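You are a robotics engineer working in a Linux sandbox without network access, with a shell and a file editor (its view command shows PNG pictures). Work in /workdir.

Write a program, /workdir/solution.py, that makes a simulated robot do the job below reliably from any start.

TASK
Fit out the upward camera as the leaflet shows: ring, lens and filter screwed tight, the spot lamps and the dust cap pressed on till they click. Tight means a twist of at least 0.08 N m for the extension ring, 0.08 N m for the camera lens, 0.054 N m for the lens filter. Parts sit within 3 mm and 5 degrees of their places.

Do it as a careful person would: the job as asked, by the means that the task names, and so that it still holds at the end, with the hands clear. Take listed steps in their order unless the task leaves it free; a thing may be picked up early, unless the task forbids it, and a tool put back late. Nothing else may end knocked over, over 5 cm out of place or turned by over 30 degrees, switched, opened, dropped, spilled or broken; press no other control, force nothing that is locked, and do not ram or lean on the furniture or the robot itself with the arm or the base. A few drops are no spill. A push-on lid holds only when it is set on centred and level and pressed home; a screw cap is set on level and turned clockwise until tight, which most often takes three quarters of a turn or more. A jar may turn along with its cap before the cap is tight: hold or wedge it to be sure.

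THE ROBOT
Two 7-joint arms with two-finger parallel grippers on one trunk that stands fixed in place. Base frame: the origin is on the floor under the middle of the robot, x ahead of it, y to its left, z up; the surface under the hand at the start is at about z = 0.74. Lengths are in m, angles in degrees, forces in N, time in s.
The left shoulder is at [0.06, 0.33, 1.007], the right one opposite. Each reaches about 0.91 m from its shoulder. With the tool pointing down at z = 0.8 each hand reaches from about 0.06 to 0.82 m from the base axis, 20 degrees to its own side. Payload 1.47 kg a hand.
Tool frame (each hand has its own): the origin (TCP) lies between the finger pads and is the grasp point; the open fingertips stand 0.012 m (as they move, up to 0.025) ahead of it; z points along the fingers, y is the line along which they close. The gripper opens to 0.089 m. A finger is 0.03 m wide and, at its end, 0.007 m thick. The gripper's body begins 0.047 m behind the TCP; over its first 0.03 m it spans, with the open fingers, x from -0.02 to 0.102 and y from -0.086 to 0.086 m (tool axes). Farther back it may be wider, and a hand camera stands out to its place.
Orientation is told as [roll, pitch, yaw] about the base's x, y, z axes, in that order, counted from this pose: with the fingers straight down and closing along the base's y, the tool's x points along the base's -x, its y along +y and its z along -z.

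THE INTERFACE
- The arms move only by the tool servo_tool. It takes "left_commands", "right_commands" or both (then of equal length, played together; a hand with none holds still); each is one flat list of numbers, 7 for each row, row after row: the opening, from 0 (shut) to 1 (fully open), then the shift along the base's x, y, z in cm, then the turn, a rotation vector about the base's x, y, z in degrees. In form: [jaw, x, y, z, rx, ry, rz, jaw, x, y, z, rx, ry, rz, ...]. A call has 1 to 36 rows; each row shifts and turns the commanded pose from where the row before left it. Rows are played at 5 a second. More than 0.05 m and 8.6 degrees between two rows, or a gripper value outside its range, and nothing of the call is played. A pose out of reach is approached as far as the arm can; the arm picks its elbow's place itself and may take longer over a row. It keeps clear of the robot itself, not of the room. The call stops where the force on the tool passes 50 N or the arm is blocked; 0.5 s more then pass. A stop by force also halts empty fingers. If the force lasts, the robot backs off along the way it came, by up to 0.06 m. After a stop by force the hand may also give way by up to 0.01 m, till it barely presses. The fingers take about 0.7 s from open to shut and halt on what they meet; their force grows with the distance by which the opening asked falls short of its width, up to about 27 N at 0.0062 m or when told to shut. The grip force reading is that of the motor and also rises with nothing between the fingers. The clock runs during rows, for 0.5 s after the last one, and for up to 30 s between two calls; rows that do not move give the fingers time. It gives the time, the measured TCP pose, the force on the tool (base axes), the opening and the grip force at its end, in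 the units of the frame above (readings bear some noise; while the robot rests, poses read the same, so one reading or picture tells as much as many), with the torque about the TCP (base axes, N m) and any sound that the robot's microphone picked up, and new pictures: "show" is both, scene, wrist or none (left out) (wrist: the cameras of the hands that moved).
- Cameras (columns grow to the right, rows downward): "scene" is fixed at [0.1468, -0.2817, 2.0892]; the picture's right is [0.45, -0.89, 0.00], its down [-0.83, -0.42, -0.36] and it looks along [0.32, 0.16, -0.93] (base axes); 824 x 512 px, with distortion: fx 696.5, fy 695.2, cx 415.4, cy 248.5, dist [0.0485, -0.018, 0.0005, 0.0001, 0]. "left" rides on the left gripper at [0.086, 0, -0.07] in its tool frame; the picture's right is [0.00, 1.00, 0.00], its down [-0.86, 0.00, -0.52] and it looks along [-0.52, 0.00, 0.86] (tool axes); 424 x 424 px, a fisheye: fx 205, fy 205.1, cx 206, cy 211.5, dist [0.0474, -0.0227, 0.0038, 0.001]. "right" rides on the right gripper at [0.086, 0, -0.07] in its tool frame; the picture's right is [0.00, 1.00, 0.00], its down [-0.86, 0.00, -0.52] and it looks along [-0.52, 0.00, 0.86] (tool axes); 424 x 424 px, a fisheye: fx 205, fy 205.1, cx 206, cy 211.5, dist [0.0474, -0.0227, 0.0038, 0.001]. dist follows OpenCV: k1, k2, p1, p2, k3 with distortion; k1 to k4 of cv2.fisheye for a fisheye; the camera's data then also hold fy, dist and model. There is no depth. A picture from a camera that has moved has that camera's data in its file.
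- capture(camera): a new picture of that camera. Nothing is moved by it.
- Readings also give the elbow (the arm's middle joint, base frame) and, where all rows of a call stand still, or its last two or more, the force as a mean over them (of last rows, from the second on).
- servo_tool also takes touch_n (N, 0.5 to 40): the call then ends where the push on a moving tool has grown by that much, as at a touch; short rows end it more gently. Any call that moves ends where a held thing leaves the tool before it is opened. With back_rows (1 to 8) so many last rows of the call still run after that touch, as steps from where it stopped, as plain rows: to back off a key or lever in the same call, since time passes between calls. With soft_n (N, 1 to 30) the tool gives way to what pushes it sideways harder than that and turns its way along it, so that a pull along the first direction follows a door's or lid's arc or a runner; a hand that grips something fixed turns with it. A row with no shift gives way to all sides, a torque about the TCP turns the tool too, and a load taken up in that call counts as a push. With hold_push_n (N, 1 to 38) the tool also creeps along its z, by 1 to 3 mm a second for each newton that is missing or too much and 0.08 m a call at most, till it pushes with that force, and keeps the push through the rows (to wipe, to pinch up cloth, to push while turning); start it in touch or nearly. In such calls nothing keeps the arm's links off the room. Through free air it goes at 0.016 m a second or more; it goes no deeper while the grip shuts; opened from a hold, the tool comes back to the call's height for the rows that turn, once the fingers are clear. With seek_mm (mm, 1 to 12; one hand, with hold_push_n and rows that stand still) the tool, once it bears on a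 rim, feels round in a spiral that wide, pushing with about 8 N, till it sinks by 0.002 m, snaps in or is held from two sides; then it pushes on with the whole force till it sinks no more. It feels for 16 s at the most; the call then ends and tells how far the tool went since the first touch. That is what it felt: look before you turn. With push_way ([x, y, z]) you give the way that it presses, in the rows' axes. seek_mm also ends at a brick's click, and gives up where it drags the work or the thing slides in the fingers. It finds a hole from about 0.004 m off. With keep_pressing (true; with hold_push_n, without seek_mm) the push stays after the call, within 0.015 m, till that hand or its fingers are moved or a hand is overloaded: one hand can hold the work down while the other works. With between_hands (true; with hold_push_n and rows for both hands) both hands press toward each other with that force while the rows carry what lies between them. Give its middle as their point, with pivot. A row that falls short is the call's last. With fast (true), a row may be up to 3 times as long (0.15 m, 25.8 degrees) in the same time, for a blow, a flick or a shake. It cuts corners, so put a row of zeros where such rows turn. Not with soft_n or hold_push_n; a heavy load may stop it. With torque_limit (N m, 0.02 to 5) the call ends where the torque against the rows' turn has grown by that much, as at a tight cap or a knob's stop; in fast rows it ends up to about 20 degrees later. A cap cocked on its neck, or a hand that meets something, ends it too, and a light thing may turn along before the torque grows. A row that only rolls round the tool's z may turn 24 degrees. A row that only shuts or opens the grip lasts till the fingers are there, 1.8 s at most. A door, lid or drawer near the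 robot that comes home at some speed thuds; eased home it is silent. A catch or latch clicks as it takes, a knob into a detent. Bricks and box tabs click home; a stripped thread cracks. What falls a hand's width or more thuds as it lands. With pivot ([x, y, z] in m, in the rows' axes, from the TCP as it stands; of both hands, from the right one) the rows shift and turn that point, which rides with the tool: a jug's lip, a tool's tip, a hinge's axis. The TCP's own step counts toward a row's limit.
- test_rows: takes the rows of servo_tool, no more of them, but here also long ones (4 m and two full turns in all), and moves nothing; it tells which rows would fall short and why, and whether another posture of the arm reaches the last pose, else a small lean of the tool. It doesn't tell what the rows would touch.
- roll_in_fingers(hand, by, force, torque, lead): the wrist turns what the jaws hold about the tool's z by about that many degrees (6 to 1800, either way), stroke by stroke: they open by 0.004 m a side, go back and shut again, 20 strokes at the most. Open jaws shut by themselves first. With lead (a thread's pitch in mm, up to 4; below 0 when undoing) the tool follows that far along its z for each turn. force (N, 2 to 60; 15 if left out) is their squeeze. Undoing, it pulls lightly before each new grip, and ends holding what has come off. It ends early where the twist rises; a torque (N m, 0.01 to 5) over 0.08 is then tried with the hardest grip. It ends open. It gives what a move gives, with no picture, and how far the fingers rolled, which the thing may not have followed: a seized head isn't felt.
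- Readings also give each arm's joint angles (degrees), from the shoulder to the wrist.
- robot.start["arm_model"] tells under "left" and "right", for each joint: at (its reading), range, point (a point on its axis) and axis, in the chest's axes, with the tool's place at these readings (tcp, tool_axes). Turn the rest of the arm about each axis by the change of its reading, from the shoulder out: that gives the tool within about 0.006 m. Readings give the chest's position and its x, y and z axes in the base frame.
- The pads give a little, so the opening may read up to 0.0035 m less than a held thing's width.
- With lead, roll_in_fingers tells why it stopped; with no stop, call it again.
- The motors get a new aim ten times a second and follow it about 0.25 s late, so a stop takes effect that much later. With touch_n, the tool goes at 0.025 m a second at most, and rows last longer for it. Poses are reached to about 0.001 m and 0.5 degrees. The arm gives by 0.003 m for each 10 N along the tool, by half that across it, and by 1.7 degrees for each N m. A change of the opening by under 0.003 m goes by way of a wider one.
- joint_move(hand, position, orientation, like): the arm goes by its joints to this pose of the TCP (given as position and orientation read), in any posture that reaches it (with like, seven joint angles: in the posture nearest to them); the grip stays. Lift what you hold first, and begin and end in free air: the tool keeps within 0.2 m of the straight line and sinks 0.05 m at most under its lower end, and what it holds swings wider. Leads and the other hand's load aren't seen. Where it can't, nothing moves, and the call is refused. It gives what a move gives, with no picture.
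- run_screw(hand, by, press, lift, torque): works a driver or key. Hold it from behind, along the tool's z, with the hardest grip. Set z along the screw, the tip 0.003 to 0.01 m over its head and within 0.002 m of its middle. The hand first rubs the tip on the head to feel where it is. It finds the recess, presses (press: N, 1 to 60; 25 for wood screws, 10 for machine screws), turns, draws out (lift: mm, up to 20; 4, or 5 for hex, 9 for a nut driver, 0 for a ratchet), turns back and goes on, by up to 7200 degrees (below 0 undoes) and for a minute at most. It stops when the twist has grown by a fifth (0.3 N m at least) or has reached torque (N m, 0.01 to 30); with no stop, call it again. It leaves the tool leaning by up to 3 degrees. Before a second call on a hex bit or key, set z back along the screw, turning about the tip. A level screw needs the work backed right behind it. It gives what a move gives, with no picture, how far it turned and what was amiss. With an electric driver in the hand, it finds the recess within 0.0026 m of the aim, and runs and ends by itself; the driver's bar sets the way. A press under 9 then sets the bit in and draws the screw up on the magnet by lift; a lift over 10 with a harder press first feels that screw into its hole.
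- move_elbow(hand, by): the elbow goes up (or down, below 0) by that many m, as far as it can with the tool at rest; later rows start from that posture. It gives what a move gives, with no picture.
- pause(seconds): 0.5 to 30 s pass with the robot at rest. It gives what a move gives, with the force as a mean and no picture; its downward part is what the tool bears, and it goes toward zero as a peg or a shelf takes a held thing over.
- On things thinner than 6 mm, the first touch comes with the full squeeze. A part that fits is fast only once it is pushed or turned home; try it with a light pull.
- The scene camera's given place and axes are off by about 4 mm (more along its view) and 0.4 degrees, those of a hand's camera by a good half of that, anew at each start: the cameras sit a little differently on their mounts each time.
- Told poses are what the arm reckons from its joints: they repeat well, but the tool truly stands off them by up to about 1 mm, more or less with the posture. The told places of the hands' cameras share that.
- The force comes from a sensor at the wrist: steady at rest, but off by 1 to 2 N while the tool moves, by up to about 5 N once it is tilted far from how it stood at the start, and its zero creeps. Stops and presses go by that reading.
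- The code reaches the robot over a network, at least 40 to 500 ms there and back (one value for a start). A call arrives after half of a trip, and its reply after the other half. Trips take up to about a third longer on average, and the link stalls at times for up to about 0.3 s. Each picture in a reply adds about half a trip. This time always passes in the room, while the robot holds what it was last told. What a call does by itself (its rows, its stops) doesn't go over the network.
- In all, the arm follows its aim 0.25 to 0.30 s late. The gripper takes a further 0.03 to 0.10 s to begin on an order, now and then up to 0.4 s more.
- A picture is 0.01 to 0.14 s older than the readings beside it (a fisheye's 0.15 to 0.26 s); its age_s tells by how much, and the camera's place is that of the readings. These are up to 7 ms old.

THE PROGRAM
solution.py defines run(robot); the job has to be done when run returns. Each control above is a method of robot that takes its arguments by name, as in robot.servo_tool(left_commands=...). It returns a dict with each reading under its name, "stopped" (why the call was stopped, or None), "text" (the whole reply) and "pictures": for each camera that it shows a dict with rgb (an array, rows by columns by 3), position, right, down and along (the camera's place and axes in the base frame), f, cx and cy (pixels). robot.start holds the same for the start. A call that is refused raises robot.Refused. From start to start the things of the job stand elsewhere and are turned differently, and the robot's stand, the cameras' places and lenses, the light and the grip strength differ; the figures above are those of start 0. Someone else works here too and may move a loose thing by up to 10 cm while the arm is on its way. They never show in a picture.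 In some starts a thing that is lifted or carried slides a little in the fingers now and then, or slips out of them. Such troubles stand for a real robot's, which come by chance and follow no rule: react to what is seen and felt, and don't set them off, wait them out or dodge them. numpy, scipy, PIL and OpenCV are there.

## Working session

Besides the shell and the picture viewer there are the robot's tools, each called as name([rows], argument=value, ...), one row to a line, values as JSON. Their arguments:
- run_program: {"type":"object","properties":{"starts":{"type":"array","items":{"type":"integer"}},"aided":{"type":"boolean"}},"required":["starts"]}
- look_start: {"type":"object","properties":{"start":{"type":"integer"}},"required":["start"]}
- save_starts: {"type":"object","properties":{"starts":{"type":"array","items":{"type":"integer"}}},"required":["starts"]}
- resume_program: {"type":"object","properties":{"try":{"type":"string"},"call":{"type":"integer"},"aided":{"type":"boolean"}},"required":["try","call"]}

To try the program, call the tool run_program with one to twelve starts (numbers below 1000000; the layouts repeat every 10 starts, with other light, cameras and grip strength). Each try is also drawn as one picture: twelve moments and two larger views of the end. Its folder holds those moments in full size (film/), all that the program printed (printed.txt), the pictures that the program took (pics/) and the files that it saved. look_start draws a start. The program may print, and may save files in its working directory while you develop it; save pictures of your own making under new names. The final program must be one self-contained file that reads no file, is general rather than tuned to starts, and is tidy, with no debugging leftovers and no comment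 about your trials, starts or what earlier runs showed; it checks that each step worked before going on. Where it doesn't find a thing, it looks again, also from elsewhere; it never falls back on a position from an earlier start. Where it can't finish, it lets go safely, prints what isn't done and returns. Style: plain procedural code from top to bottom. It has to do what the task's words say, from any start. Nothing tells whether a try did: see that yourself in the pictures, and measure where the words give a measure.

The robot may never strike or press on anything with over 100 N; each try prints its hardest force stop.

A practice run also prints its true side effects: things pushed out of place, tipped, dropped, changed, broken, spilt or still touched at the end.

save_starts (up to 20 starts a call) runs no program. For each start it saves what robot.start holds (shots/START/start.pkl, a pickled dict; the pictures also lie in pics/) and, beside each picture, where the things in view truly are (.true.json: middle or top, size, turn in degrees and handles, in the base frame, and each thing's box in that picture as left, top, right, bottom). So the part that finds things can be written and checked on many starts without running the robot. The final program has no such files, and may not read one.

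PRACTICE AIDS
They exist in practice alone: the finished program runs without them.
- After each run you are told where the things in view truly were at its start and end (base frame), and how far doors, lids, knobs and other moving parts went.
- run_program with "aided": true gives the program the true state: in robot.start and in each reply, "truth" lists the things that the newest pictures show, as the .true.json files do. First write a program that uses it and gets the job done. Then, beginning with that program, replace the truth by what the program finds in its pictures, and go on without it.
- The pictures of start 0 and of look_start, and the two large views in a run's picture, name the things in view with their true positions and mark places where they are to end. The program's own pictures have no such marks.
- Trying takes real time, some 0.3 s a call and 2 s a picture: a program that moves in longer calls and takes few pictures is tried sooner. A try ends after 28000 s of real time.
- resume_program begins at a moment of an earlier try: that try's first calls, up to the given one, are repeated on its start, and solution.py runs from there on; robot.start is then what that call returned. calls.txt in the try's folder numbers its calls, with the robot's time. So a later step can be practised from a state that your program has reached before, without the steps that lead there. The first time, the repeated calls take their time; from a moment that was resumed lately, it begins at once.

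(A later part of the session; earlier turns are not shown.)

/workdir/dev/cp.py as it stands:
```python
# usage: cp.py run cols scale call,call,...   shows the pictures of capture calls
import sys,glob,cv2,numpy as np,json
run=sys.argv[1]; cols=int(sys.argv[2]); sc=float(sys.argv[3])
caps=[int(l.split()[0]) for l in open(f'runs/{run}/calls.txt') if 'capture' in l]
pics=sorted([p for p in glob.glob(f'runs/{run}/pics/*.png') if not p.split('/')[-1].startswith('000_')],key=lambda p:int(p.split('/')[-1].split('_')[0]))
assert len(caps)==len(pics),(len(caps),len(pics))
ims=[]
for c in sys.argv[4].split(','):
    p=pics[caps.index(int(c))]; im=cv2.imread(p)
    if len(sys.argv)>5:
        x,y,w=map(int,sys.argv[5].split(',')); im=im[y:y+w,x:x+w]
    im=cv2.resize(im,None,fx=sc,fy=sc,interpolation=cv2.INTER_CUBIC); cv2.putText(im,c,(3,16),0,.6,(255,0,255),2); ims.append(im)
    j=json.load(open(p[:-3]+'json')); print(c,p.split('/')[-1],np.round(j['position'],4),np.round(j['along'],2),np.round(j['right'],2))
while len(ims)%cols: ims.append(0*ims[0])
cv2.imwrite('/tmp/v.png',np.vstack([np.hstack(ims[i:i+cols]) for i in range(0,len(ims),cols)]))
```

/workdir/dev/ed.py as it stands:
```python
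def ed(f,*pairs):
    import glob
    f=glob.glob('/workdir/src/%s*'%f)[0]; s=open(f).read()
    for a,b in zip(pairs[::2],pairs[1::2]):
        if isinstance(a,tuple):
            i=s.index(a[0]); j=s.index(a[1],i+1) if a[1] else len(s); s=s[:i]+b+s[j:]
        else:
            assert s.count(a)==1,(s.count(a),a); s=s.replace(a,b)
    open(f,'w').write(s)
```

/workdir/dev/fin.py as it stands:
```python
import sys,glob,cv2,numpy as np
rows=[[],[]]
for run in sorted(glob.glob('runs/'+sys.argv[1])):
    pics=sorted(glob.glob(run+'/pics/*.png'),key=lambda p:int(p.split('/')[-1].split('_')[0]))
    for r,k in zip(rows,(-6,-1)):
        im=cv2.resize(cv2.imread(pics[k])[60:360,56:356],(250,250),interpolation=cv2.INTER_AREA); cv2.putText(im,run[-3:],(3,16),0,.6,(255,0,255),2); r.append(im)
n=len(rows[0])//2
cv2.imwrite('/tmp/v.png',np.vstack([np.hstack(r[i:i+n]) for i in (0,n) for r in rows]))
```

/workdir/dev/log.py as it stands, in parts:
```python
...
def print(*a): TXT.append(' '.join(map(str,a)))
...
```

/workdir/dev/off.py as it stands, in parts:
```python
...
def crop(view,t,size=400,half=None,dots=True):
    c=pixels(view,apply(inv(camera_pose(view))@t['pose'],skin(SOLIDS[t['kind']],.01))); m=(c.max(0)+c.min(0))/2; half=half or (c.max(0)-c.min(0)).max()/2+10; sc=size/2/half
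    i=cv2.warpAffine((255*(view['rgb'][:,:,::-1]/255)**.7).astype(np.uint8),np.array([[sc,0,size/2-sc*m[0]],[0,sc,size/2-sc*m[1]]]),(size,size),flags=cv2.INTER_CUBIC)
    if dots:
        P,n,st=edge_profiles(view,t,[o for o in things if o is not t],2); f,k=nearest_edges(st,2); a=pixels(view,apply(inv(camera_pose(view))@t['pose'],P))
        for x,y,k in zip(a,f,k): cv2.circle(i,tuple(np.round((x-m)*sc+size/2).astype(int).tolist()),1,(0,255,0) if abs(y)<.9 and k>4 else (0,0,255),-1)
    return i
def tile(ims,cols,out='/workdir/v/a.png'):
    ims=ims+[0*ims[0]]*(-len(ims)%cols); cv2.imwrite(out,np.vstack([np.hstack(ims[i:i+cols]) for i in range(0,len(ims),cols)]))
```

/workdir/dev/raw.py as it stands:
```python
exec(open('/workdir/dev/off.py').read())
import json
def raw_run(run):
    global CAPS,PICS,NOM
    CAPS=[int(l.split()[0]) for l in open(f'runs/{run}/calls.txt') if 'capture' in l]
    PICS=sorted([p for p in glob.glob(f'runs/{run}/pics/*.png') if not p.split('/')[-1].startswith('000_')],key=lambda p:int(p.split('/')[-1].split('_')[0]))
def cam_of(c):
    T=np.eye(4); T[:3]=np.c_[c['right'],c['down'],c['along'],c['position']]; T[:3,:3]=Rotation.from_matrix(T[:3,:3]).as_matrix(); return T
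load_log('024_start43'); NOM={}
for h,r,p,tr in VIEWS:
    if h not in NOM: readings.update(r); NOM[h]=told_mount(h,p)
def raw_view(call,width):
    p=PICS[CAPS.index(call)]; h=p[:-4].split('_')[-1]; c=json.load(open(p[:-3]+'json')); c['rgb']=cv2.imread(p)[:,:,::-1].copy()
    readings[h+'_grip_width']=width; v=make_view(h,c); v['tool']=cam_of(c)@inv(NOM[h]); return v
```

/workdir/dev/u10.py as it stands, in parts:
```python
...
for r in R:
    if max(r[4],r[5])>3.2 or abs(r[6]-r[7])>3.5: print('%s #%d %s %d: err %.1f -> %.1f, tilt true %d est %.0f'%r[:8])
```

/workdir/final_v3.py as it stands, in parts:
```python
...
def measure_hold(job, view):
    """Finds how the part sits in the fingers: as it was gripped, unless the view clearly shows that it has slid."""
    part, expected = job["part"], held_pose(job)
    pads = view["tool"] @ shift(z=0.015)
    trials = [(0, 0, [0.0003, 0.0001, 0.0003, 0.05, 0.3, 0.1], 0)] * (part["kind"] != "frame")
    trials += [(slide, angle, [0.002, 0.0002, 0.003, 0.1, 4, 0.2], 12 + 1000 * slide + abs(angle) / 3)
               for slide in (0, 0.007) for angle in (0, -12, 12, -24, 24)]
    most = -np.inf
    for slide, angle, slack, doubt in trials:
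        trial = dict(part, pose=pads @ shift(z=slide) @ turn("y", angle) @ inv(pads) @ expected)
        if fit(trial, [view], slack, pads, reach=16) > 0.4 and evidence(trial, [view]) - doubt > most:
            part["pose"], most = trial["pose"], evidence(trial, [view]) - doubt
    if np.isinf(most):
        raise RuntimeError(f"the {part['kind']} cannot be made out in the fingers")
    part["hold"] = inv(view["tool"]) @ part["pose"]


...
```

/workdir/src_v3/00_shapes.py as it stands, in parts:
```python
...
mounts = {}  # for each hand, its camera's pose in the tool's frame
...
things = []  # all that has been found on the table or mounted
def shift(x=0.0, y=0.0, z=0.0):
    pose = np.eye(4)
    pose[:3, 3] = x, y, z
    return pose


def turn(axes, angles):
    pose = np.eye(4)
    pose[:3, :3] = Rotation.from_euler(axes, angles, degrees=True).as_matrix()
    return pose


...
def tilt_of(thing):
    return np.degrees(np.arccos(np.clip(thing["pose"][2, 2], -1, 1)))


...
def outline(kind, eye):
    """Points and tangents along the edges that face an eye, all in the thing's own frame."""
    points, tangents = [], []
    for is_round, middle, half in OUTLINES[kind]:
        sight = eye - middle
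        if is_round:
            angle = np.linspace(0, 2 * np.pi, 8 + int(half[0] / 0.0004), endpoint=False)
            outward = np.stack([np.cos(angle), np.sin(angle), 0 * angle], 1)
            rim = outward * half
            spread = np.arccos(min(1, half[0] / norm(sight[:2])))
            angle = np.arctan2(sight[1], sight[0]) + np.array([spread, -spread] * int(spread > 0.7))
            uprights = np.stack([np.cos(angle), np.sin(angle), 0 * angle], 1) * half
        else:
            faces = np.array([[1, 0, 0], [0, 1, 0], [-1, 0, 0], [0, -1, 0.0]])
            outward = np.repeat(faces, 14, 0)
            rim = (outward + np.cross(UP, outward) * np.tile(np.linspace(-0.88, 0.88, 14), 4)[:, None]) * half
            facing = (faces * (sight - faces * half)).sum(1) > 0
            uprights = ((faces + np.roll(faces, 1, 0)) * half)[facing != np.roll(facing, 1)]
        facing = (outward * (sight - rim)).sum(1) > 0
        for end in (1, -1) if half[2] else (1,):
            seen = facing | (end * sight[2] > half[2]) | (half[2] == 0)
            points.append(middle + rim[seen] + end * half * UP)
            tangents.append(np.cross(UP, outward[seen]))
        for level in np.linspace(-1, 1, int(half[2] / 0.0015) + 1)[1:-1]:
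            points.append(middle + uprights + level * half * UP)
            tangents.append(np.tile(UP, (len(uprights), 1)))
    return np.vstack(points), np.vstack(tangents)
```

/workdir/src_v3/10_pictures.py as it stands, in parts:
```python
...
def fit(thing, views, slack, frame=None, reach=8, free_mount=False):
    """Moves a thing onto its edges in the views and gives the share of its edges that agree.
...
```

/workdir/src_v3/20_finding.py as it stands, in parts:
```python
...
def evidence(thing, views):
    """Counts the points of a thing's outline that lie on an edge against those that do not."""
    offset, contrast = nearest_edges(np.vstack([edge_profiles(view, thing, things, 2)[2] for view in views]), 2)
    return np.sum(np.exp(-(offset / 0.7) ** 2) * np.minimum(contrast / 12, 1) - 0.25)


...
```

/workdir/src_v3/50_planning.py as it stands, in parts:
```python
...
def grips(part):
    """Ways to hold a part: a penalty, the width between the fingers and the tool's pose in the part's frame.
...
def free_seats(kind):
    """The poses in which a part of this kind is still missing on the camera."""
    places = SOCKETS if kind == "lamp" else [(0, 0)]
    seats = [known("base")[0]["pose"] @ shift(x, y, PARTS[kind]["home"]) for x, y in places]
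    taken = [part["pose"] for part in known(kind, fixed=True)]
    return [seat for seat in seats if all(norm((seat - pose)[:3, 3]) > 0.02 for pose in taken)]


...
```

View /tmp/v.png

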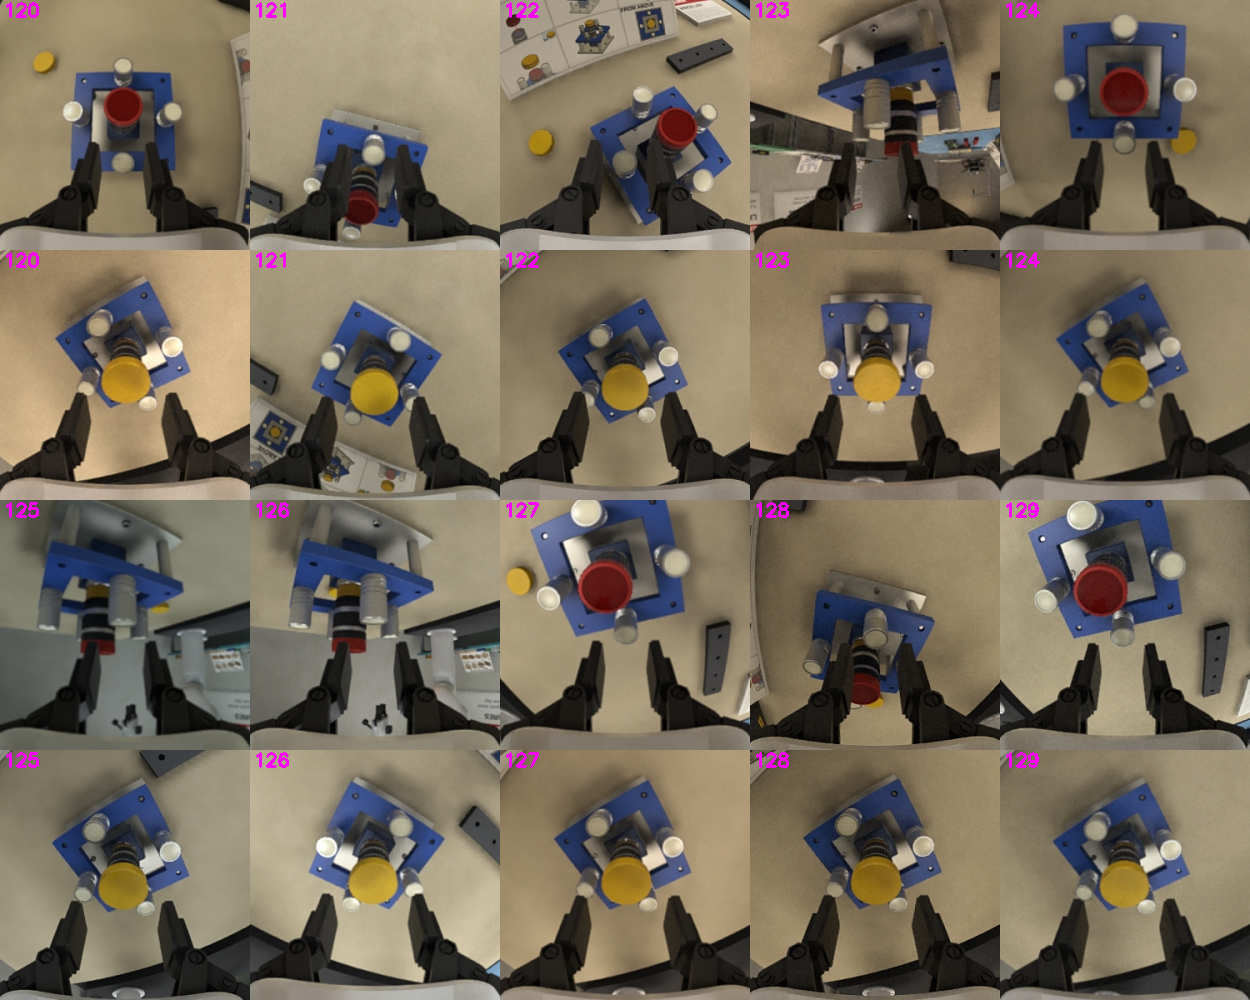

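run_program(starts=[130,131,132,133,134,135,136,137,138,139])

```text
start 130: the program ran to its end; ended at 941 s after 509 calls; force stops 0; side effects: none; picture: runs/037_start130/film.png
truly, at the start (base frame, m): lamp frame middle [0.462, -0.18, 0.746], turned -20.0 degrees; extension ring middle [0.742, -0.029, 0.749], turned -43.0 degrees; camera lens middle [0.689, 0.286, 0.764], turned 95.0 degrees; lens filter middle [0.6, -0.071, 0.747], turned -26.0 degrees; spot lamp middle [0.707, 0.101, 0.763], turned -127.0 degrees; spot lamp middle [0.609, -0.128, 0.763], turned -30.0 degrees; spot lamp middle [0.608, -0.267, 0.763], turned 162.0 degrees; spot lamp middle [0.885, -0.24, 0.763], turned -51.0 degrees; dust cap middle [0.436, 0.166, 0.746], turned 111.0 degrees; lamp holder middle [0.73, -0.2, 0.748], turned -90.0 degrees
truly, at the end (base frame, m): lamp frame middle [0.59, 0.04, 0.808], turned 0.0 degrees; extension ring middle [0.59, 0.04, 0.807], turned 1.0 degrees; camera lens middle [0.59, 0.04, 0.836], turned 110.0 degrees; spot lamp middle [0.642, 0.04, 0.829], turned -127.0 degrees; spot lamp middle [0.538, 0.04, 0.829], turned -31.0 degrees; spot lamp middle [0.59, 0.092, 0.829], turned -123.0 degrees; spot lamp middle [0.59, -0.012, 0.829], turned 9.0 degrees; dust cap middle [0.59, 0.04, 0.873], turned 111.0 degrees

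start 131: the program ran to its end; ended at 853 s after 503 calls; force stops 0; side effects: none; picture: runs/037_start131/film.png
truly, at the start (base frame, m): lamp frame middle [0.705, 0.318, 0.746], turned 9.0 degrees; extension ring middle [0.711, -0.209, 0.749], turned 107.0 degrees; camera lens middle [0.635, -0.242, 0.764], turned 127.0 degrees; lens filter middle [0.566, 0.009, 0.747], turned 143.0 degrees; spot lamp middle [0.693, -0.105, 0.763], turned -86.0 degrees; spot lamp middle [0.713, 0.13, 0.763], turned -51.0 degrees; spot lamp middle [0.68, 0.191, 0.763], turned 77.0 degrees; spot lamp middle [0.561, 0.112, 0.763], turned 54.0 degrees; dust cap middle [0.726, -0.39, 0.746], turned -1.0 degrees; leaflet middle [0.416, -0.018, 0.873], turned 88.0 degrees; black antistatic tote middle [0.39, -0.42, 0.767], turned 87.0 degrees; lamp holder middle [0.57, 0.25, 0.748], turned 90.0 degrees; price list book middle [0.39, 0.43, 0.748], turned 94.0 degrees
truly, at the end (base frame, m): lamp frame middle [0.71, 0.011, 0.808], turned 0.0 degrees; extension ring middle [0.71, 0.01, 0.807], turned 166.0 degrees; camera lens middle [0.71, 0.01, 0.836], turned -173.0 degrees; lens filter middle [0.71, 0.01, 0.865], turned 143.0 degrees; spot lamp middle [0.762, 0.011, 0.829], turned -101.0 degrees; spot lamp middle [0.71, 0.063, 0.829], turned -111.0 degrees; spot lamp middle [0.658, 0.01, 0.829], turned 83.0 degrees; spot lamp middle [0.71, -0.041, 0.829], turned 99.0 degrees; dust cap middle [0.71, 0.01, 0.873], turned 29.0 degrees; black antistatic tote middle [0.39, -0.42, 0.767], turned 87.0 degrees; price list book middle [0.39, 0.43, 0.748], turned 94.0 degrees

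start 132: the program ran to its end; ended at 1120 s after 649 calls; force stops 0; side effects: none; picture: runs/037_start132/film.png
truly, at the start (base frame, m): lamp frame middle [0.616, -0.308, 0.746], turned -178.0 degrees; extension ring middle [0.679, 0.122, 0.749], turned 92.0 degrees; camera lens middle [0.673, 0.264, 0.764], turned 58.0 degrees; lens filter middle [0.62, 0.132, 0.747], turned -74.0 degrees; spot lamp middle [0.749, 0.067, 0.763], turned 153.0 degrees; spot lamp middle [0.714, -0.271, 0.763], turned -116.0 degrees; spot lamp middle [0.669, -0.118, 0.763], turned -92.0 degrees; spot lamp middle [0.807, -0.031, 0.763], turned -147.0 degrees; dust cap middle [0.753, 0.138, 0.746], turned -49.0 degrees
truly, at the end (base frame, m): lamp frame middle [0.64, -0.01, 0.808], turned 180.0 degrees; extension ring middle [0.64, -0.01, 0.807], turned 121.0 degrees; camera lens middle [0.64, -0.01, 0.836], turned 68.0 degrees; lens filter middle [0.64, -0.01, 0.865], turned -45.0 degrees; spot lamp middle [0.692, -0.01, 0.829], turned 153.0 degrees; spot lamp middle [0.588, -0.01, 0.829], turned -102.0 degrees; spot lamp middle [0.64, 0.042, 0.829], turned -78.0 degrees; spot lamp middle [0.64, -0.062, 0.829], turned -68.0 degrees; dust cap middle [0.64, -0.01, 0.873], turned -65.0 degrees
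The lamp needs another attempt: the lamp is not where it was seen
The lamp needs another attempt: the lamp has shifted too far in the fingers

start 133: the program ran to its end; ended at 1174 s after 642 calls; force stops 0; side effects: none; picture: runs/037_start133/film.png
truly, at the start (base frame, m): lamp frame middle [0.48, -0.533, 0.746], turned -7.0 degrees; extension ring middle [0.449, -0.404, 0.749], turned -88.0 degrees; camera lens middle [0.55, -0.088, 0.764], turned -67.0 degrees; lens filter middle [0.694, -0.358, 0.747], turned 56.0 degrees; spot lamp middle [0.583, -0.678, 0.763], turned 119.0 degrees; spot lamp middle [0.696, -0.665, 0.751], turned -86.0 degrees; spot lamp middle [0.65, -0.519, 0.751], turned -75.0 degrees; spot lamp middle [0.665, -0.728, 0.763], turned -107.0 degrees; dust cap middle [0.687, -0.048, 0.746], turned 109.0 degrees
truly, at the end (base frame, m): lamp frame middle [0.59, -0.36, 0.808], turned 0.0 degrees; extension ring middle [0.59, -0.36, 0.807], turned -29.0 degrees; camera lens middle [0.59, -0.36, 0.836], turned -53.0 degrees; lens filter middle [0.59, -0.36, 0.865], turned 14.0 degrees; spot lamp middle [0.642, -0.36, 0.829], turned 150.0 degrees; spot lamp middle [0.59, -0.308, 0.829], turned -76.0 degrees; spot lamp middle [0.59, -0.412, 0.829], turned -86.0 degrees; spot lamp middle [0.538, -0.36, 0.829], turned -77.0 degrees; dust cap middle [0.59, -0.36, 0.873], turned 79.0 degrees
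The lamp needs another attempt: the lamp does not go onto its seat

start 134: the program ran to its end; ended at 963 s after 509 calls; force stops 0; side effects: none; picture: runs/037_start134/film.png
truly, at the start (base frame, m): lamp frame middle [0.539, -0.153, 0.746], turned -102.0 degrees; extension ring middle [0.637, 0.336, 0.749], turned 177.0 degrees; camera lens middle [0.62, 0.267, 0.764], turned -138.0 degrees; lens filter middle [0.757, 0.268, 0.747], turned 36.0 degrees; spot lamp middle [0.753, 0.084, 0.763], turned 41.0 degrees; spot lamp middle [0.715, 0.187, 0.763], turned 76.0 degrees; spot lamp middle [0.724, -0.2, 0.763], turned -95.0 degrees; spot lamp middle [0.713, -0.02, 0.763], turned 35.0 degrees; dust cap middle [0.543, 0.19, 0.746], turned -126.0 degrees
truly, at the end (base frame, m): lamp frame middle [0.64, 0.09, 0.808], turned -90.0 degrees; extension ring middle [0.64, 0.09, 0.807], turned -153.0 degrees; camera lens middle [0.64, 0.09, 0.836], turned -108.0 degrees; spot lamp middle [0.64, 0.038, 0.829], turned -19.0 degrees; spot lamp middle [0.692, 0.09, 0.829], turned 46.0 degrees; spot lamp middle [0.588, 0.09, 0.829], turned -95.0 degrees; spot lamp middle [0.64, 0.142, 0.829], turned -25.0 degrees; dust cap middle [0.64, 0.09, 0.873], turned -51.0 degrees

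start 135: the program ran to its end; ended at 1192 s after 537 calls; force stops 0; side effects: none; picture: runs/037_start135/film.png
truly, at the start (base frame, m): lamp frame middle [0.511, -0.122, 0.746], turned 175.0 degrees; extension ring middle [0.719, 0.168, 0.749], turned 71.0 degrees; camera lens middle [0.642, 0.181, 0.764], turned 113.0 degrees; lens filter middle [0.519, 0.162, 0.747], turned 153.0 degrees; spot lamp middle [0.541, 0.027, 0.771], turned 154.0 degrees; spot lamp middle [0.753, -0.018, 0.763], turned 105.0 degrees; spot lamp middle [0.635, -0.212, 0.751], turned -84.0 degrees; spot lamp middle [0.656, -0.282, 0.763], turned 53.0 degrees; dust cap middle [0.388, 0.166, 0.746], turned 168.0 degrees; lamp holder middle [0.682, -0.144, 0.748], turned -84.0 degrees
truly, at the end (base frame, m): lamp frame middle [0.59, 0.04, 0.808], turned 180.0 degrees; extension ring middle [0.59, 0.04, 0.807], turned 101.0 degrees; camera lens middle [0.59, 0.04, 0.836], turned 143.0 degrees; lens filter middle [0.59, 0.04, 0.865], turned -177.0 degrees; spot lamp middle [0.642, 0.04, 0.829], turned -176.0 degrees; spot lamp middle [0.59, 0.092, 0.829], turned 166.0 degrees; spot lamp middle [0.59, -0.012, 0.829], turned -69.0 degrees; spot lamp middle [0.538, 0.04, 0.829], turned 68.0 degrees; dust cap middle [0.59, 0.04, 0.873], turned 138.0 degrees

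start 136: the program ran to its end; ended at 974 s after 549 calls; force stops 0; side effects: none; picture: runs/037_start136/film.png
truly, at the start (base frame, m): lamp frame middle [0.486, -0.167, 0.746], turned 63.0 degrees; extension ring middle [0.598, 0.342, 0.749], turned -15.0 degrees; camera lens middle [0.67, 0.308, 0.764], turned 7.0 degrees; lens filter middle [0.712, 0.218, 0.747], turned -122.0 degrees; spot lamp middle [0.757, -0.159, 0.751], turned -106.0 degrees; spot lamp middle [0.724, -0.047, 0.763], turned 62.0 degrees; spot lamp middle [0.629, -0.326, 0.763], turned -143.0 degrees; spot lamp middle [0.7, 0.088, 0.763], turned -127.0 degrees; dust cap middle [0.565, 0.164, 0.746], turned 159.0 degrees; lamp holder middle [0.701, -0.167, 0.748], turned -92.0 degrees
truly, at the end (base frame, m): lamp frame middle [0.59, 0.04, 0.808], turned 90.0 degrees; extension ring middle [0.59, 0.04, 0.807], turned 0.0 degrees; camera lens middle [0.59, 0.04, 0.836], turned 23.0 degrees; lens filter middle [0.59, 0.04, 0.865], turned -92.0 degrees; spot lamp middle [0.59, -0.012, 0.829], turned -15.0 degrees; spot lamp middle [0.59, 0.092, 0.829], turned 122.0 degrees; spot lamp middle [0.538, 0.04, 0.829], turned -128.0 degrees; spot lamp middle [0.642, 0.04, 0.829], turned -131.0 degrees; dust cap middle [0.59, 0.04, 0.873], turned 126.0 degrees

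start 137: the program ran to its end; ended at 929 s after 524 calls; force stops 0; side effects: none; picture: runs/037_start137/film.png
truly, at the start (base frame, m): lamp frame middle [0.504, -0.218, 0.746], turned 2.0 degrees; extension ring middle [0.657, 0.181, 0.749], turned -65.0 degrees; camera lens middle [0.6, 0.256, 0.764], turned -18.0 degrees; lens filter middle [0.728, 0.028, 0.747], turned -118.0 degrees; spot lamp middle [0.492, 0.12, 0.763], turned -47.0 degrees; spot lamp middle [0.676, -0.319, 0.763], turned 178.0 degrees; spot lamp middle [0.661, -0.089, 0.763], turned -124.0 degrees; spot lamp middle [0.649, -0.189, 0.763], turned -100.0 degrees; dust cap middle [0.441, 0.056, 0.746], turned 98.0 degrees; lamp holder middle [0.73, -0.2, 0.748], turned -90.0 degrees
truly, at the end (base frame, m): lamp frame middle [0.59, 0.04, 0.808], turned 90.0 degrees; extension ring middle [0.59, 0.04, 0.807], turned -35.0 degrees; camera lens middle [0.59, 0.04, 0.836], turned 12.0 degrees; spot lamp middle [0.642, 0.04, 0.829], turned -47.0 degrees; spot lamp middle [0.538, 0.04, 0.829], turned -167.0 degrees; spot lamp middle [0.59, -0.012, 0.829], turned -79.0 degrees; spot lamp middle [0.59, 0.092, 0.829], turned -40.0 degrees; dust cap middle [0.59, 0.04, 0.873], turned 113.0 degrees

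start 138: the program ran to its end; ended at 1383 s after 710 calls; force stops 0; side effects: none; picture: runs/037_start138/film.png
truly, at the start (base frame, m): lamp frame middle [0.538, -0.253, 0.746], turned -74.0 degrees; extension ring middle [0.68, 0.13, 0.749], turned 88.0 degrees; camera lens middle [0.641, 0.201, 0.764], turned 170.0 degrees; lens filter middle [0.721, 0.061, 0.747], turned 176.0 degrees; spot lamp middle [0.732, 0.177, 0.763], turned 144.0 degrees; spot lamp middle [0.581, -0.088, 0.763], turned -14.0 degrees; spot lamp middle [0.662, -0.129, 0.763], turned 157.0 degrees; spot lamp middle [0.516, -0.092, 0.763], turned -114.0 degrees; dust cap middle [0.529, 0.227, 0.746], turned 43.0 degrees; lamp holder middle [0.73, -0.2, 0.748], turned -90.0 degrees; leaflet middle [0.877, 0.089, 0.873], turned -91.0 degrees
truly, at the end (base frame, m): lamp frame middle [0.59, 0.04, 0.808], turned -90.0 degrees; extension ring middle [0.59, 0.04, 0.807], turned 91.0 degrees; camera lens middle [0.59, 0.04, 0.836], turned -160.0 degrees; spot lamp middle [0.59, -0.012, 0.829], turned 114.0 degrees; spot lamp middle [0.538, 0.04, 0.829], turned 15.0 degrees; spot lamp middle [0.59, 0.092, 0.829], turned -143.0 degrees; spot lamp middle [0.642, 0.04, 0.829], turned -81.0 degrees; dust cap middle [0.59, 0.04, 0.873], turned 28.0 degrees
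The ring needs another attempt: the left arm was stopped: stopped (left hand): the held thing left the tool; the commanded pose is now the measured one
The ring needs another attempt: the ring did not stay where it was put

start 139: the program ran to its end; ended at 1145 s after 534 calls; force stops 0; side effects: none; picture: runs/037_start139/film.png
truly, at the start (base frame, m): lamp frame middle [0.403, -0.221, 0.746], turned 95.0 degrees; extension ring middle [0.648, 0.277, 0.749], turned -149.0 degrees; camera lens middle [0.668, 0.058, 0.764], turned 133.0 degrees; lens filter middle [0.742, 0.126, 0.747], turned -178.0 degrees; spot lamp middle [0.686, -0.161, 0.763], turned 87.0 degrees; spot lamp middle [0.761, -0.437, 0.763], turned -24.0 degrees; spot lamp middle [0.638, -0.271, 0.763], turned -54.0 degrees; spot lamp middle [0.664, -0.053, 0.763], turned 36.0 degrees; dust cap middle [0.547, 0.172, 0.746], turned 54.0 degrees
truly, at the end (base frame, m): lamp frame middle [0.59, -0.06, 0.808], turned 90.0 degrees; extension ring middle [0.59, -0.06, 0.807], turned -134.0 degrees; camera lens middle [0.59, -0.06, 0.836], turned 174.0 degrees; spot lamp middle [0.538, -0.06, 0.829], turned 93.0 degrees; spot lamp middle [0.59, -0.112, 0.829], turned 66.0 degrees; spot lamp middle [0.59, -0.008, 0.829], turned 21.0 degrees; spot lamp middle [0.642, -0.06, 0.829], turned 59.0 degrees; dust cap middle [0.59, -0.06, 0.873], turned 30.0 degrees
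```

```bash
cd /workdir && python dev/fin.py '037*' && cp /tmp/v.png /tmp/fin.png && for s in 132 133 138; do echo "== $s"; python - <<E
import re
L=[l.split() for l in open('runs/037_start$s/calls.txt')]
out=[];n={'s':0,'j':0}
for l in L:
    if l[3]=='capture':
        if n['s']>1 or not n['j']: out.append('%s(s%d j%d)'%(l[0],n['s'],n['j']))
        n={'s':0,'j':0}
    elif l[3][0] in n: n[l[3][0]]+=1
print(' '.join(out[:14] if $s==138 else out[16:-4]))
E
done
```

```text
== 132
378(s7 j0) 392(s3 j4) 428(s1 j0) 435(s3 j2) 438(s1 j0) 445(s5 j0) 453(s1 j0) 461(s3 j3) 464(s1 j0) 475(s9 j0) 487(s1 j0) 494(s3 j2) 497(s1 j0) 504(s5 j0) 515(s1 j0) 523(s3 j3) 531(s4 j2) 596(s1 j0) 604(s3 j3) 607(s1 j0) 617(s8 j0)
== 133
367(s5 j0) 376(s1 j0) 382(s3 j1) 385(s1 j0) 392(s5 j0) 400(s1 j0) 408(s3 j3) 411(s1 j0) 421(s8 j0) 430(s1 j0) 439(s3 j4) 442(s1 j0) 448(s4 j0) 459(s1 j0) 467(s3 j3) 470(s1 j0) 491(s19 j0) 494(s1 j0) 523(s24 j3) 590(s1 j0) 598(s3 j3) 601(s1 j0) 613(s10 j0)
== 138
10(s3 j5) 146(s1 j0) 155(s5 j2) 217(s1 j0) 225(s3 j3) 228(s1 j0) 234(s4 j0) 240(s3 j1) 307(s1 j0) 316(s3 j4) 319(s1 j0) 325(s4 j0) 335(s1 j0) 342(s3 j2)
```

View /tmp/fin.png

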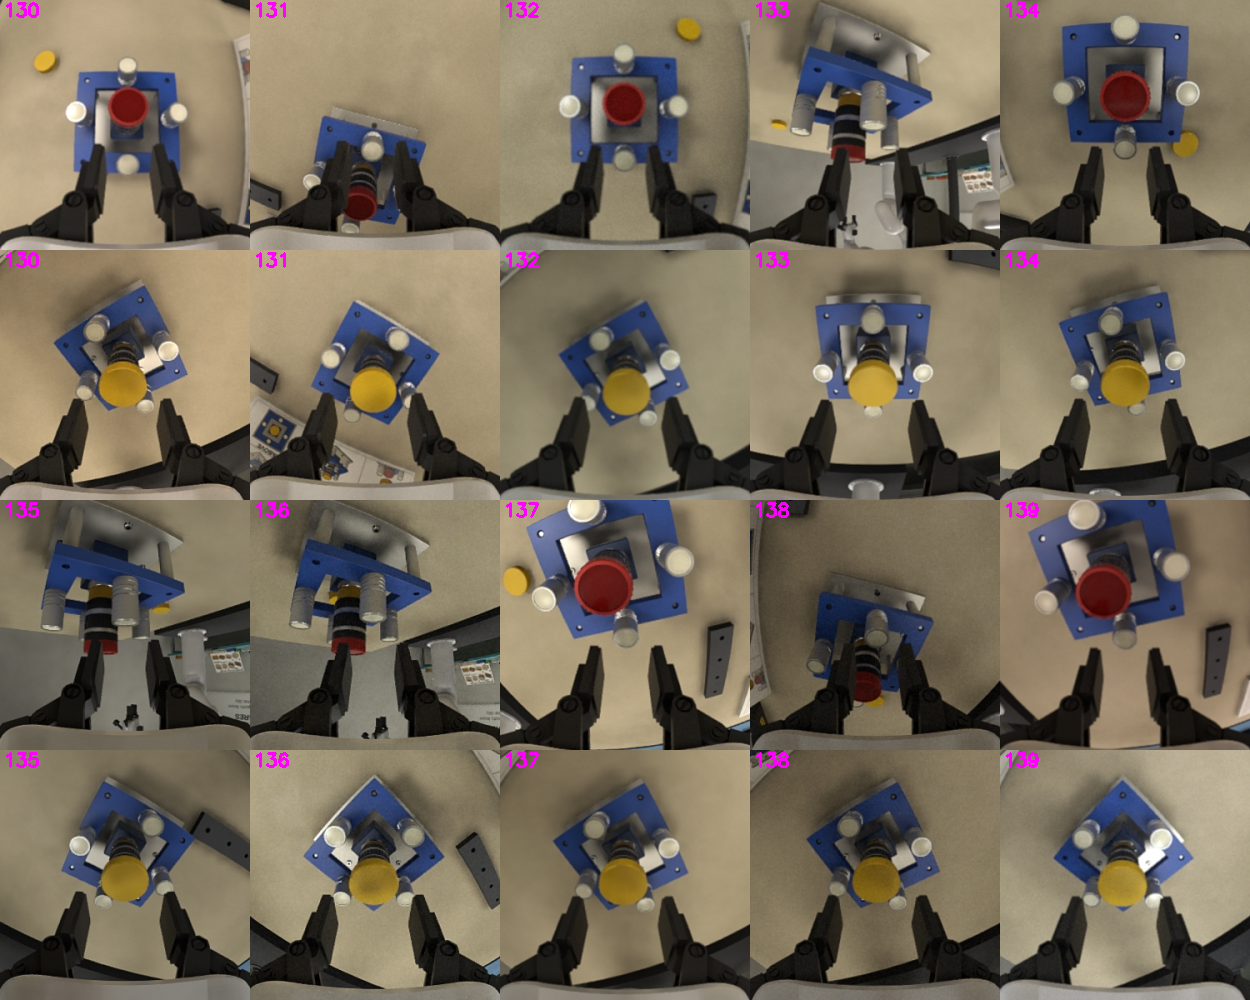

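```bash
cd /workdir && python dev/cp.py 037_start132 5 1.0 494,515,523,531,596 86,90,240 >/dev/null && cp /tmp/v.png /tmp/a.png; python dev/cp.py 037_start133 5 1.0 467,470,491,494,590 86,90,240 && cp /tmp/v.png /tmp/b.png; python dev/cp.py 037_start138 5 1.0 217,228,234,307,325 86,90,240 >/dev/null && python -c "
import cv2,numpy as np
cv2.imwrite('/tmp/v.png',np.vstack([cv2.imread('/tmp/%s.png'%n) for n in 'abv']))"
```

```text
467 515_right.png [ 0.6554 -0.5243  0.8874] [-0.48  0.84 -0.24] [-0.87 -0.5   0.  ]
470 518_right.png [ 0.655  -0.5244  0.858 ] [-0.48  0.84 -0.24] [-0.87 -0.5   0.  ]
491 540_right.png [ 0.6488 -0.5158  0.834 ] [-0.48  0.87 -0.07] [-0.88 -0.48  0.  ]
494 544_right.png [ 0.6499 -0.5198  0.835 ] [-0.48  0.87 -0.07] [-0.88 -0.48  0.  ]
590 643_right.png [ 0.6305 -0.5244  0.9118] [ 0.23  0.06 -0.97] [ 0.28 -0.96  0.  ]
```

View /tmp/v.png

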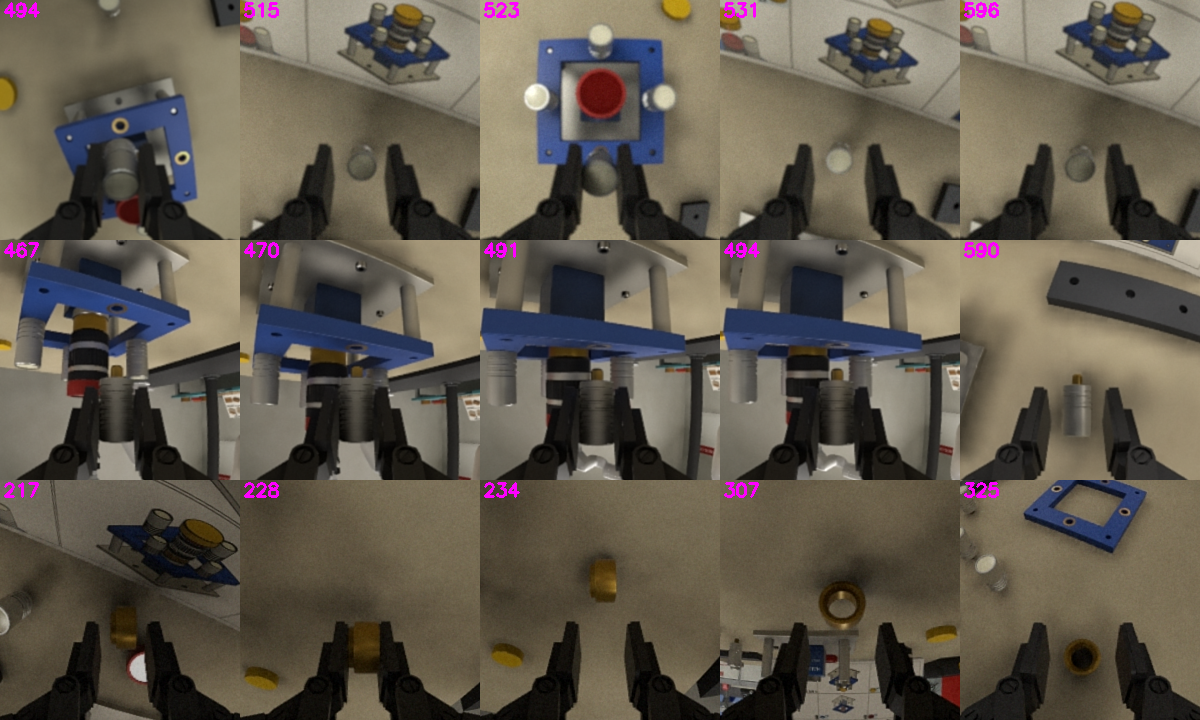

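```bash
cd /workdir && cat > solution.py <<'E'
def run(robot):
    print(robot.start['right_orientation'])
    for t in robot.capture(camera='right').get('truth',[]):
        if t['name']=='spot lamp': print(t)
E
cat > dev/u13.py <<'E'
exec(open('dev/raw.py').read())
raw_run('037_start133'); mounts.update(NOM)
vs=[raw_view(c,.089) for c in CAPS[8:20]]
base=dict(kind='base',pose=shift(.59,-.36,.74),fixed=True); things[:]=[base]
fit(base,[v for v in vs if v['hand']=='right'],[0.005, 0.005, 0.001, 0.1, 0.1, 3],free_mount=True)
for k in ('ring','lens','filter','frame'): things.append(dict(kind=k,pose=free_seats(k)[0],fixed=True))
G={round(np.degrees(np.arctan2(g[0,2],-g[2,2]))):g for _,w,g in grips(dict(kind='lamp',pose=turn('y',90))) if w<.03}
ims=[]
for c in (467,470):
    v=raw_view(c,.0221); pads=v['tool']@shift(z=.015); p0=v['tool']@inv(G[-45]); kept=dict(kind='lamp',pose=p0)
    print(c,'kept %.2f %.0f tilt %.0f'%(fit(kept,[v],[0.0003, 0.0001, 0.0003, 0.05, 0.3, 0.1],pads,reach=16),evidence(kept,[v]),tilt_of(kept)),end=' | '); B=[]
    for sl in (0,.007):
        for a in (0,-12,12,-24,24):
            t=dict(kind='lamp',pose=pads@shift(z=sl)@turn('y',a)@inv(pads)@p0); q=fit(t,[v],[0.002, 0.0002, 0.003, 0.1, 4, 0.2],pads,reach=16); B.append((evidence(t,[v]),t))
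            print('%.0f@%.0f'%(B[-1][0],tilt_of(t)),end=' ')
    print(); ims+=[crop(v,kept,260,45,False),crop(v,kept,260,45),crop(v,max(B,key=lambda b:b[0])[1],260,45)]
tile(ims,3,'/tmp/v.png')
E
python dev/u13.py
```

```text
467 kept 0.69 21 tilt 0 | 21@1 21@3 22@11 17@10 19@21 22@1 21@3 23@6 10@19 18@21 
470 kept 0.57 11 tilt 0 | 14@1 16@5 33@10 15@9 33@10 17@2 17@5 32@10 16@9 12@21 
```

resume_program(try="037_start133", call=471, aided=true)

```text
start 133: the program ran to its end; ended at 871 s after 1 calls; force stops 0; side effects: uc spot2 is still touched; picture: runs/038_start133/film.png
truly, at the start (base frame, m): lamp frame middle [0.48, -0.533, 0.746], turned -7.0 degrees; extension ring middle [0.449, -0.404, 0.749], turned -88.0 degrees; camera lens middle [0.55, -0.088, 0.764], turned -67.0 degrees; lens filter middle [0.694, -0.358, 0.747], turned 56.0 degrees; spot lamp middle [0.583, -0.678, 0.763], turned 119.0 degrees; spot lamp middle [0.696, -0.665, 0.751], turned -86.0 degrees; spot lamp middle [0.65, -0.519, 0.751], turned -75.0 degrees; spot lamp middle [0.665, -0.728, 0.763], turned -107.0 degrees; dust cap middle [0.687, -0.048, 0.746], turned 109.0 degrees
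truly, at the end (base frame, m): lamp frame middle [0.59, -0.36, 0.808], turned 0.0 degrees; extension ring middle [0.59, -0.36, 0.807], turned -29.0 degrees; camera lens middle [0.59, -0.36, 0.836], turned -53.0 degrees; lens filter middle [0.59, -0.36, 0.865], turned 14.0 degrees; spot lamp middle [0.642, -0.36, 0.829], turned 150.0 degrees; spot lamp middle [0.59, -0.308, 0.829], turned -76.0 degrees; spot lamp middle [0.588, -0.409, 0.841], turned -82.0 degrees; spot lamp middle [0.538, -0.36, 0.829], turned -77.0 degrees; dust cap middle [0.687, -0.048, 0.746], turned 109.0 degrees; lamp holder middle [0.745, -0.567, 0.748], turned -87.0 degrees; leaflet middle [0.908, -0.412, 0.873], turned -92.0 degrees
[0.1, -54.5, 119.7]
{'name': 'spot lamp', 'centre': [0.642, -0.36, 0.829], 'size': [0.022, 0.022, 0.047], 'yaw': 150.0, 'tilt': 0, 'foot_top_z': [0.805, 0.852]}
{'name': 'spot lamp', 'centre': [0.59, -0.308, 0.829], 'size': [0.022, 0.022, 0.047], 'yaw': -76.0, 'tilt': 0, 'foot_top_z': [0.805, 0.852]}
{'name': 'spot lamp', 'centre': [0.588, -0.409, 0.841], 'size': [0.022, 0.022, 0.047], 'yaw': -82.0, 'tilt': 10, 'foot_top_z': [0.816, 0.867]}
{'name': 'spot lamp', 'centre': [0.538, -0.36, 0.829], 'size': [0.022, 0.022, 0.047], 'yaw': -77.0, 'tilt': 0, 'foot_top_z': [0.805, 0.852]}
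```

```bash
cd /workdir && cp final_v3.py solution.py && cmp solution.py runs/037_start133/solution.py && echo restored
```

```text
restored
```

View /tmp/v.png

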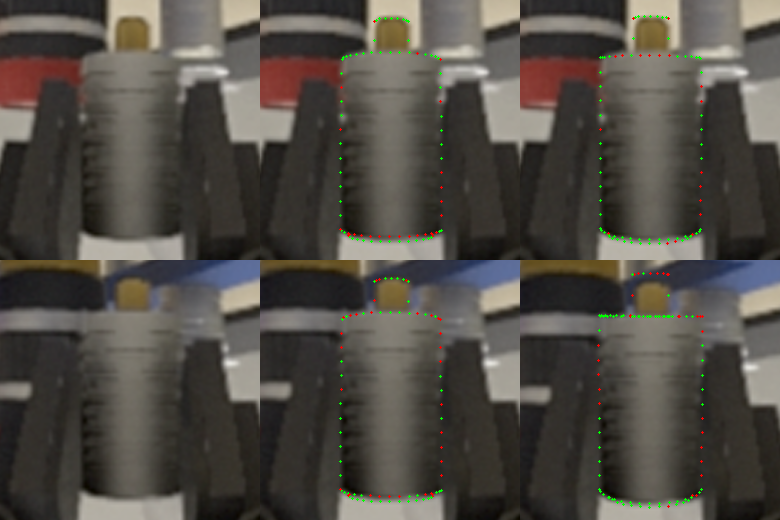

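```bash
cd /workdir && sed -i '/if not first: continue/d' dev/u10.py && sed -i "s/if max(r\[4\],r\[5\])>3.2 or abs(r\[6\]-r\[7\])>3.5/if (r[5]>4 or abs(r[6]-r[7])>4.5) and abs(r[6]-r[7])<60/" dev/u10.py && echo before && OMP_NUM_THREADS=1 timeout 280 python dev/u10.py '024*' '028*' '031*' '035*'
python - <<'E'
exec(open('dev/ed.py').read())
ed('00','(end * sight[2] > half[2]) |','(end * sight[2] > half[2] + 0.1 * norm(sight)) |',
'''    """Points and tangents along the edges that face an eye, all in the thing's own frame."""
''','''    """Points and tangents along the edges that face an eye, all in the thing's own frame.

    Of a rim seen nearly edge-on only the near half is given, since both halves fall on one line.
    """
''')
E
echo after; python dev/u13.py; OMP_NUM_THREADS=1 timeout 280 python dev/u10.py '024*' '028*' '031*' '035*'
```

```text
before
434 mean err before 1.29 after 1.20 cpu 0.5
024_start43 #63 lamp -45: err 1.4 -> 5.1, tilt true 1 est 11
024_start53 #63 lamp -45: err 0.6 -> 4.0, tilt true 0 est 10
028_start63 #71 lamp 0: err 1.1 -> 1.4, tilt true 0 est 5
028_start63 #83 lamp 10: err 4.8 -> 4.7, tilt true 3 est 0
028_start63 #112 cap -115: err 1.5 -> 1.6, tilt true 95 est 90
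028_start63 #114 cap -115: err 1.4 -> 1.4, tilt true 95 est 90
028_start63 #147 cap -115: err 1.8 -> 3.5, tilt true 90 est 95
028_start63 #149 cap -120: err 3.4 -> 3.4, tilt true 85 est 90
028_start64 #87 lamp 0: err 0.8 -> 1.8, tilt true 0 est 5
028_start66 #70 filter 0: err 0.3 -> 1.3, tilt true 0 est 5
031_start70 #72 lamp 40: err 4.2 -> 4.1, tilt true 2 est 0
035_start83 #127 lamp -45: err 11.9 -> 13.5, tilt true 27 est 10
after
467 kept 0.69 21 tilt 0 | 21@1 21@3 24@6 16@9 19@21 22@1 21@3 23@6 10@19 19@21 
470 kept 0.57 11 tilt 0 | 14@1 16@5 26@10 16@8 20@13 17@2 17@5 24@9 15@9 12@21 
434 mean err before 1.29 after 1.16 cpu 0.5
028_start63 #71 lamp 0: err 1.1 -> 1.4, tilt true 0 est 5
028_start63 #83 lamp 10: err 4.8 -> 4.7, tilt true 3 est 0
028_start63 #112 cap -115: err 1.5 -> 1.6, tilt true 95 est 90
028_start63 #114 cap -115: err 1.4 -> 1.4, tilt true 95 est 90
028_start63 #147 cap -115: err 1.8 -> 3.5, tilt true 90 est 95
028_start63 #149 cap -120: err 3.4 -> 3.4, tilt true 85 est 90
028_start64 #87 lamp 0: err 0.8 -> 1.8, tilt true 0 est 5
028_start66 #70 filter 0: err 0.3 -> 1.3, tilt true 0 est 5
031_start70 #72 lamp 40: err 4.2 -> 4.1, tilt true 2 est 0
```

```bash
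cd /workdir && python - <<'E'
exec(open('dev/ed.py').read())
ed('60','abs(angle) / 3','abs(angle) / 2')
E
OMP_NUM_THREADS=1 timeout 280 python dev/u10.py '024*' '028*' '031*' '035*'; cat src/*.py > solution.py && python -c "import solution" && cp solution.py final_v4.py && rm -rf src_v4 && cp -r src src_v4; awk 'length>120' solution.py; diff final_v3.py final_v4.py
```

```text
434 mean err before 1.29 after 1.18 cpu 0.4
028_start63 #83 lamp 10: err 4.8 -> 4.7, tilt true 3 est 0
028_start63 #112 cap -115: err 1.5 -> 1.6, tilt true 95 est 90
028_start63 #114 cap -115: err 1.4 -> 1.4, tilt true 95 est 90
028_start63 #147 cap -115: err 1.8 -> 3.5, tilt true 90 est 95
028_start63 #149 cap -120: err 3.4 -> 3.4, tilt true 85 est 90
031_start70 #72 lamp 40: err 4.2 -> 4.1, tilt true 2 est 0
035_start83 #127 lamp -45: err 11.9 -> 13.6, tilt true 27 est 10
177c177,180
<     """Points and tangents along the edges that face an eye, all in the thing's own frame."""
---
>     """Points and tangents along the edges that face an eye, all in the thing's own frame.
> 
>     Of a rim seen nearly edge-on only the near half is given, since both halves fall on one line.
>     """
196c199
<             seen = facing | (end * sight[2] > half[2]) | (half[2] == 0)
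---
>             seen = facing | (end * sight[2] > half[2] + 0.1 * norm(sight)) | (half[2] == 0)
1100c1103
<     trials += [(slide, angle, [0.002, 0.0002, 0.003, 0.1, 4, 0.2], 12 + 1000 * slide + abs(angle) / 3)
---
>     trials += [(slide, angle, [0.002, 0.0002, 0.003, 0.1, 4, 0.2], 12 + 1000 * slide + abs(angle) / 2)
```

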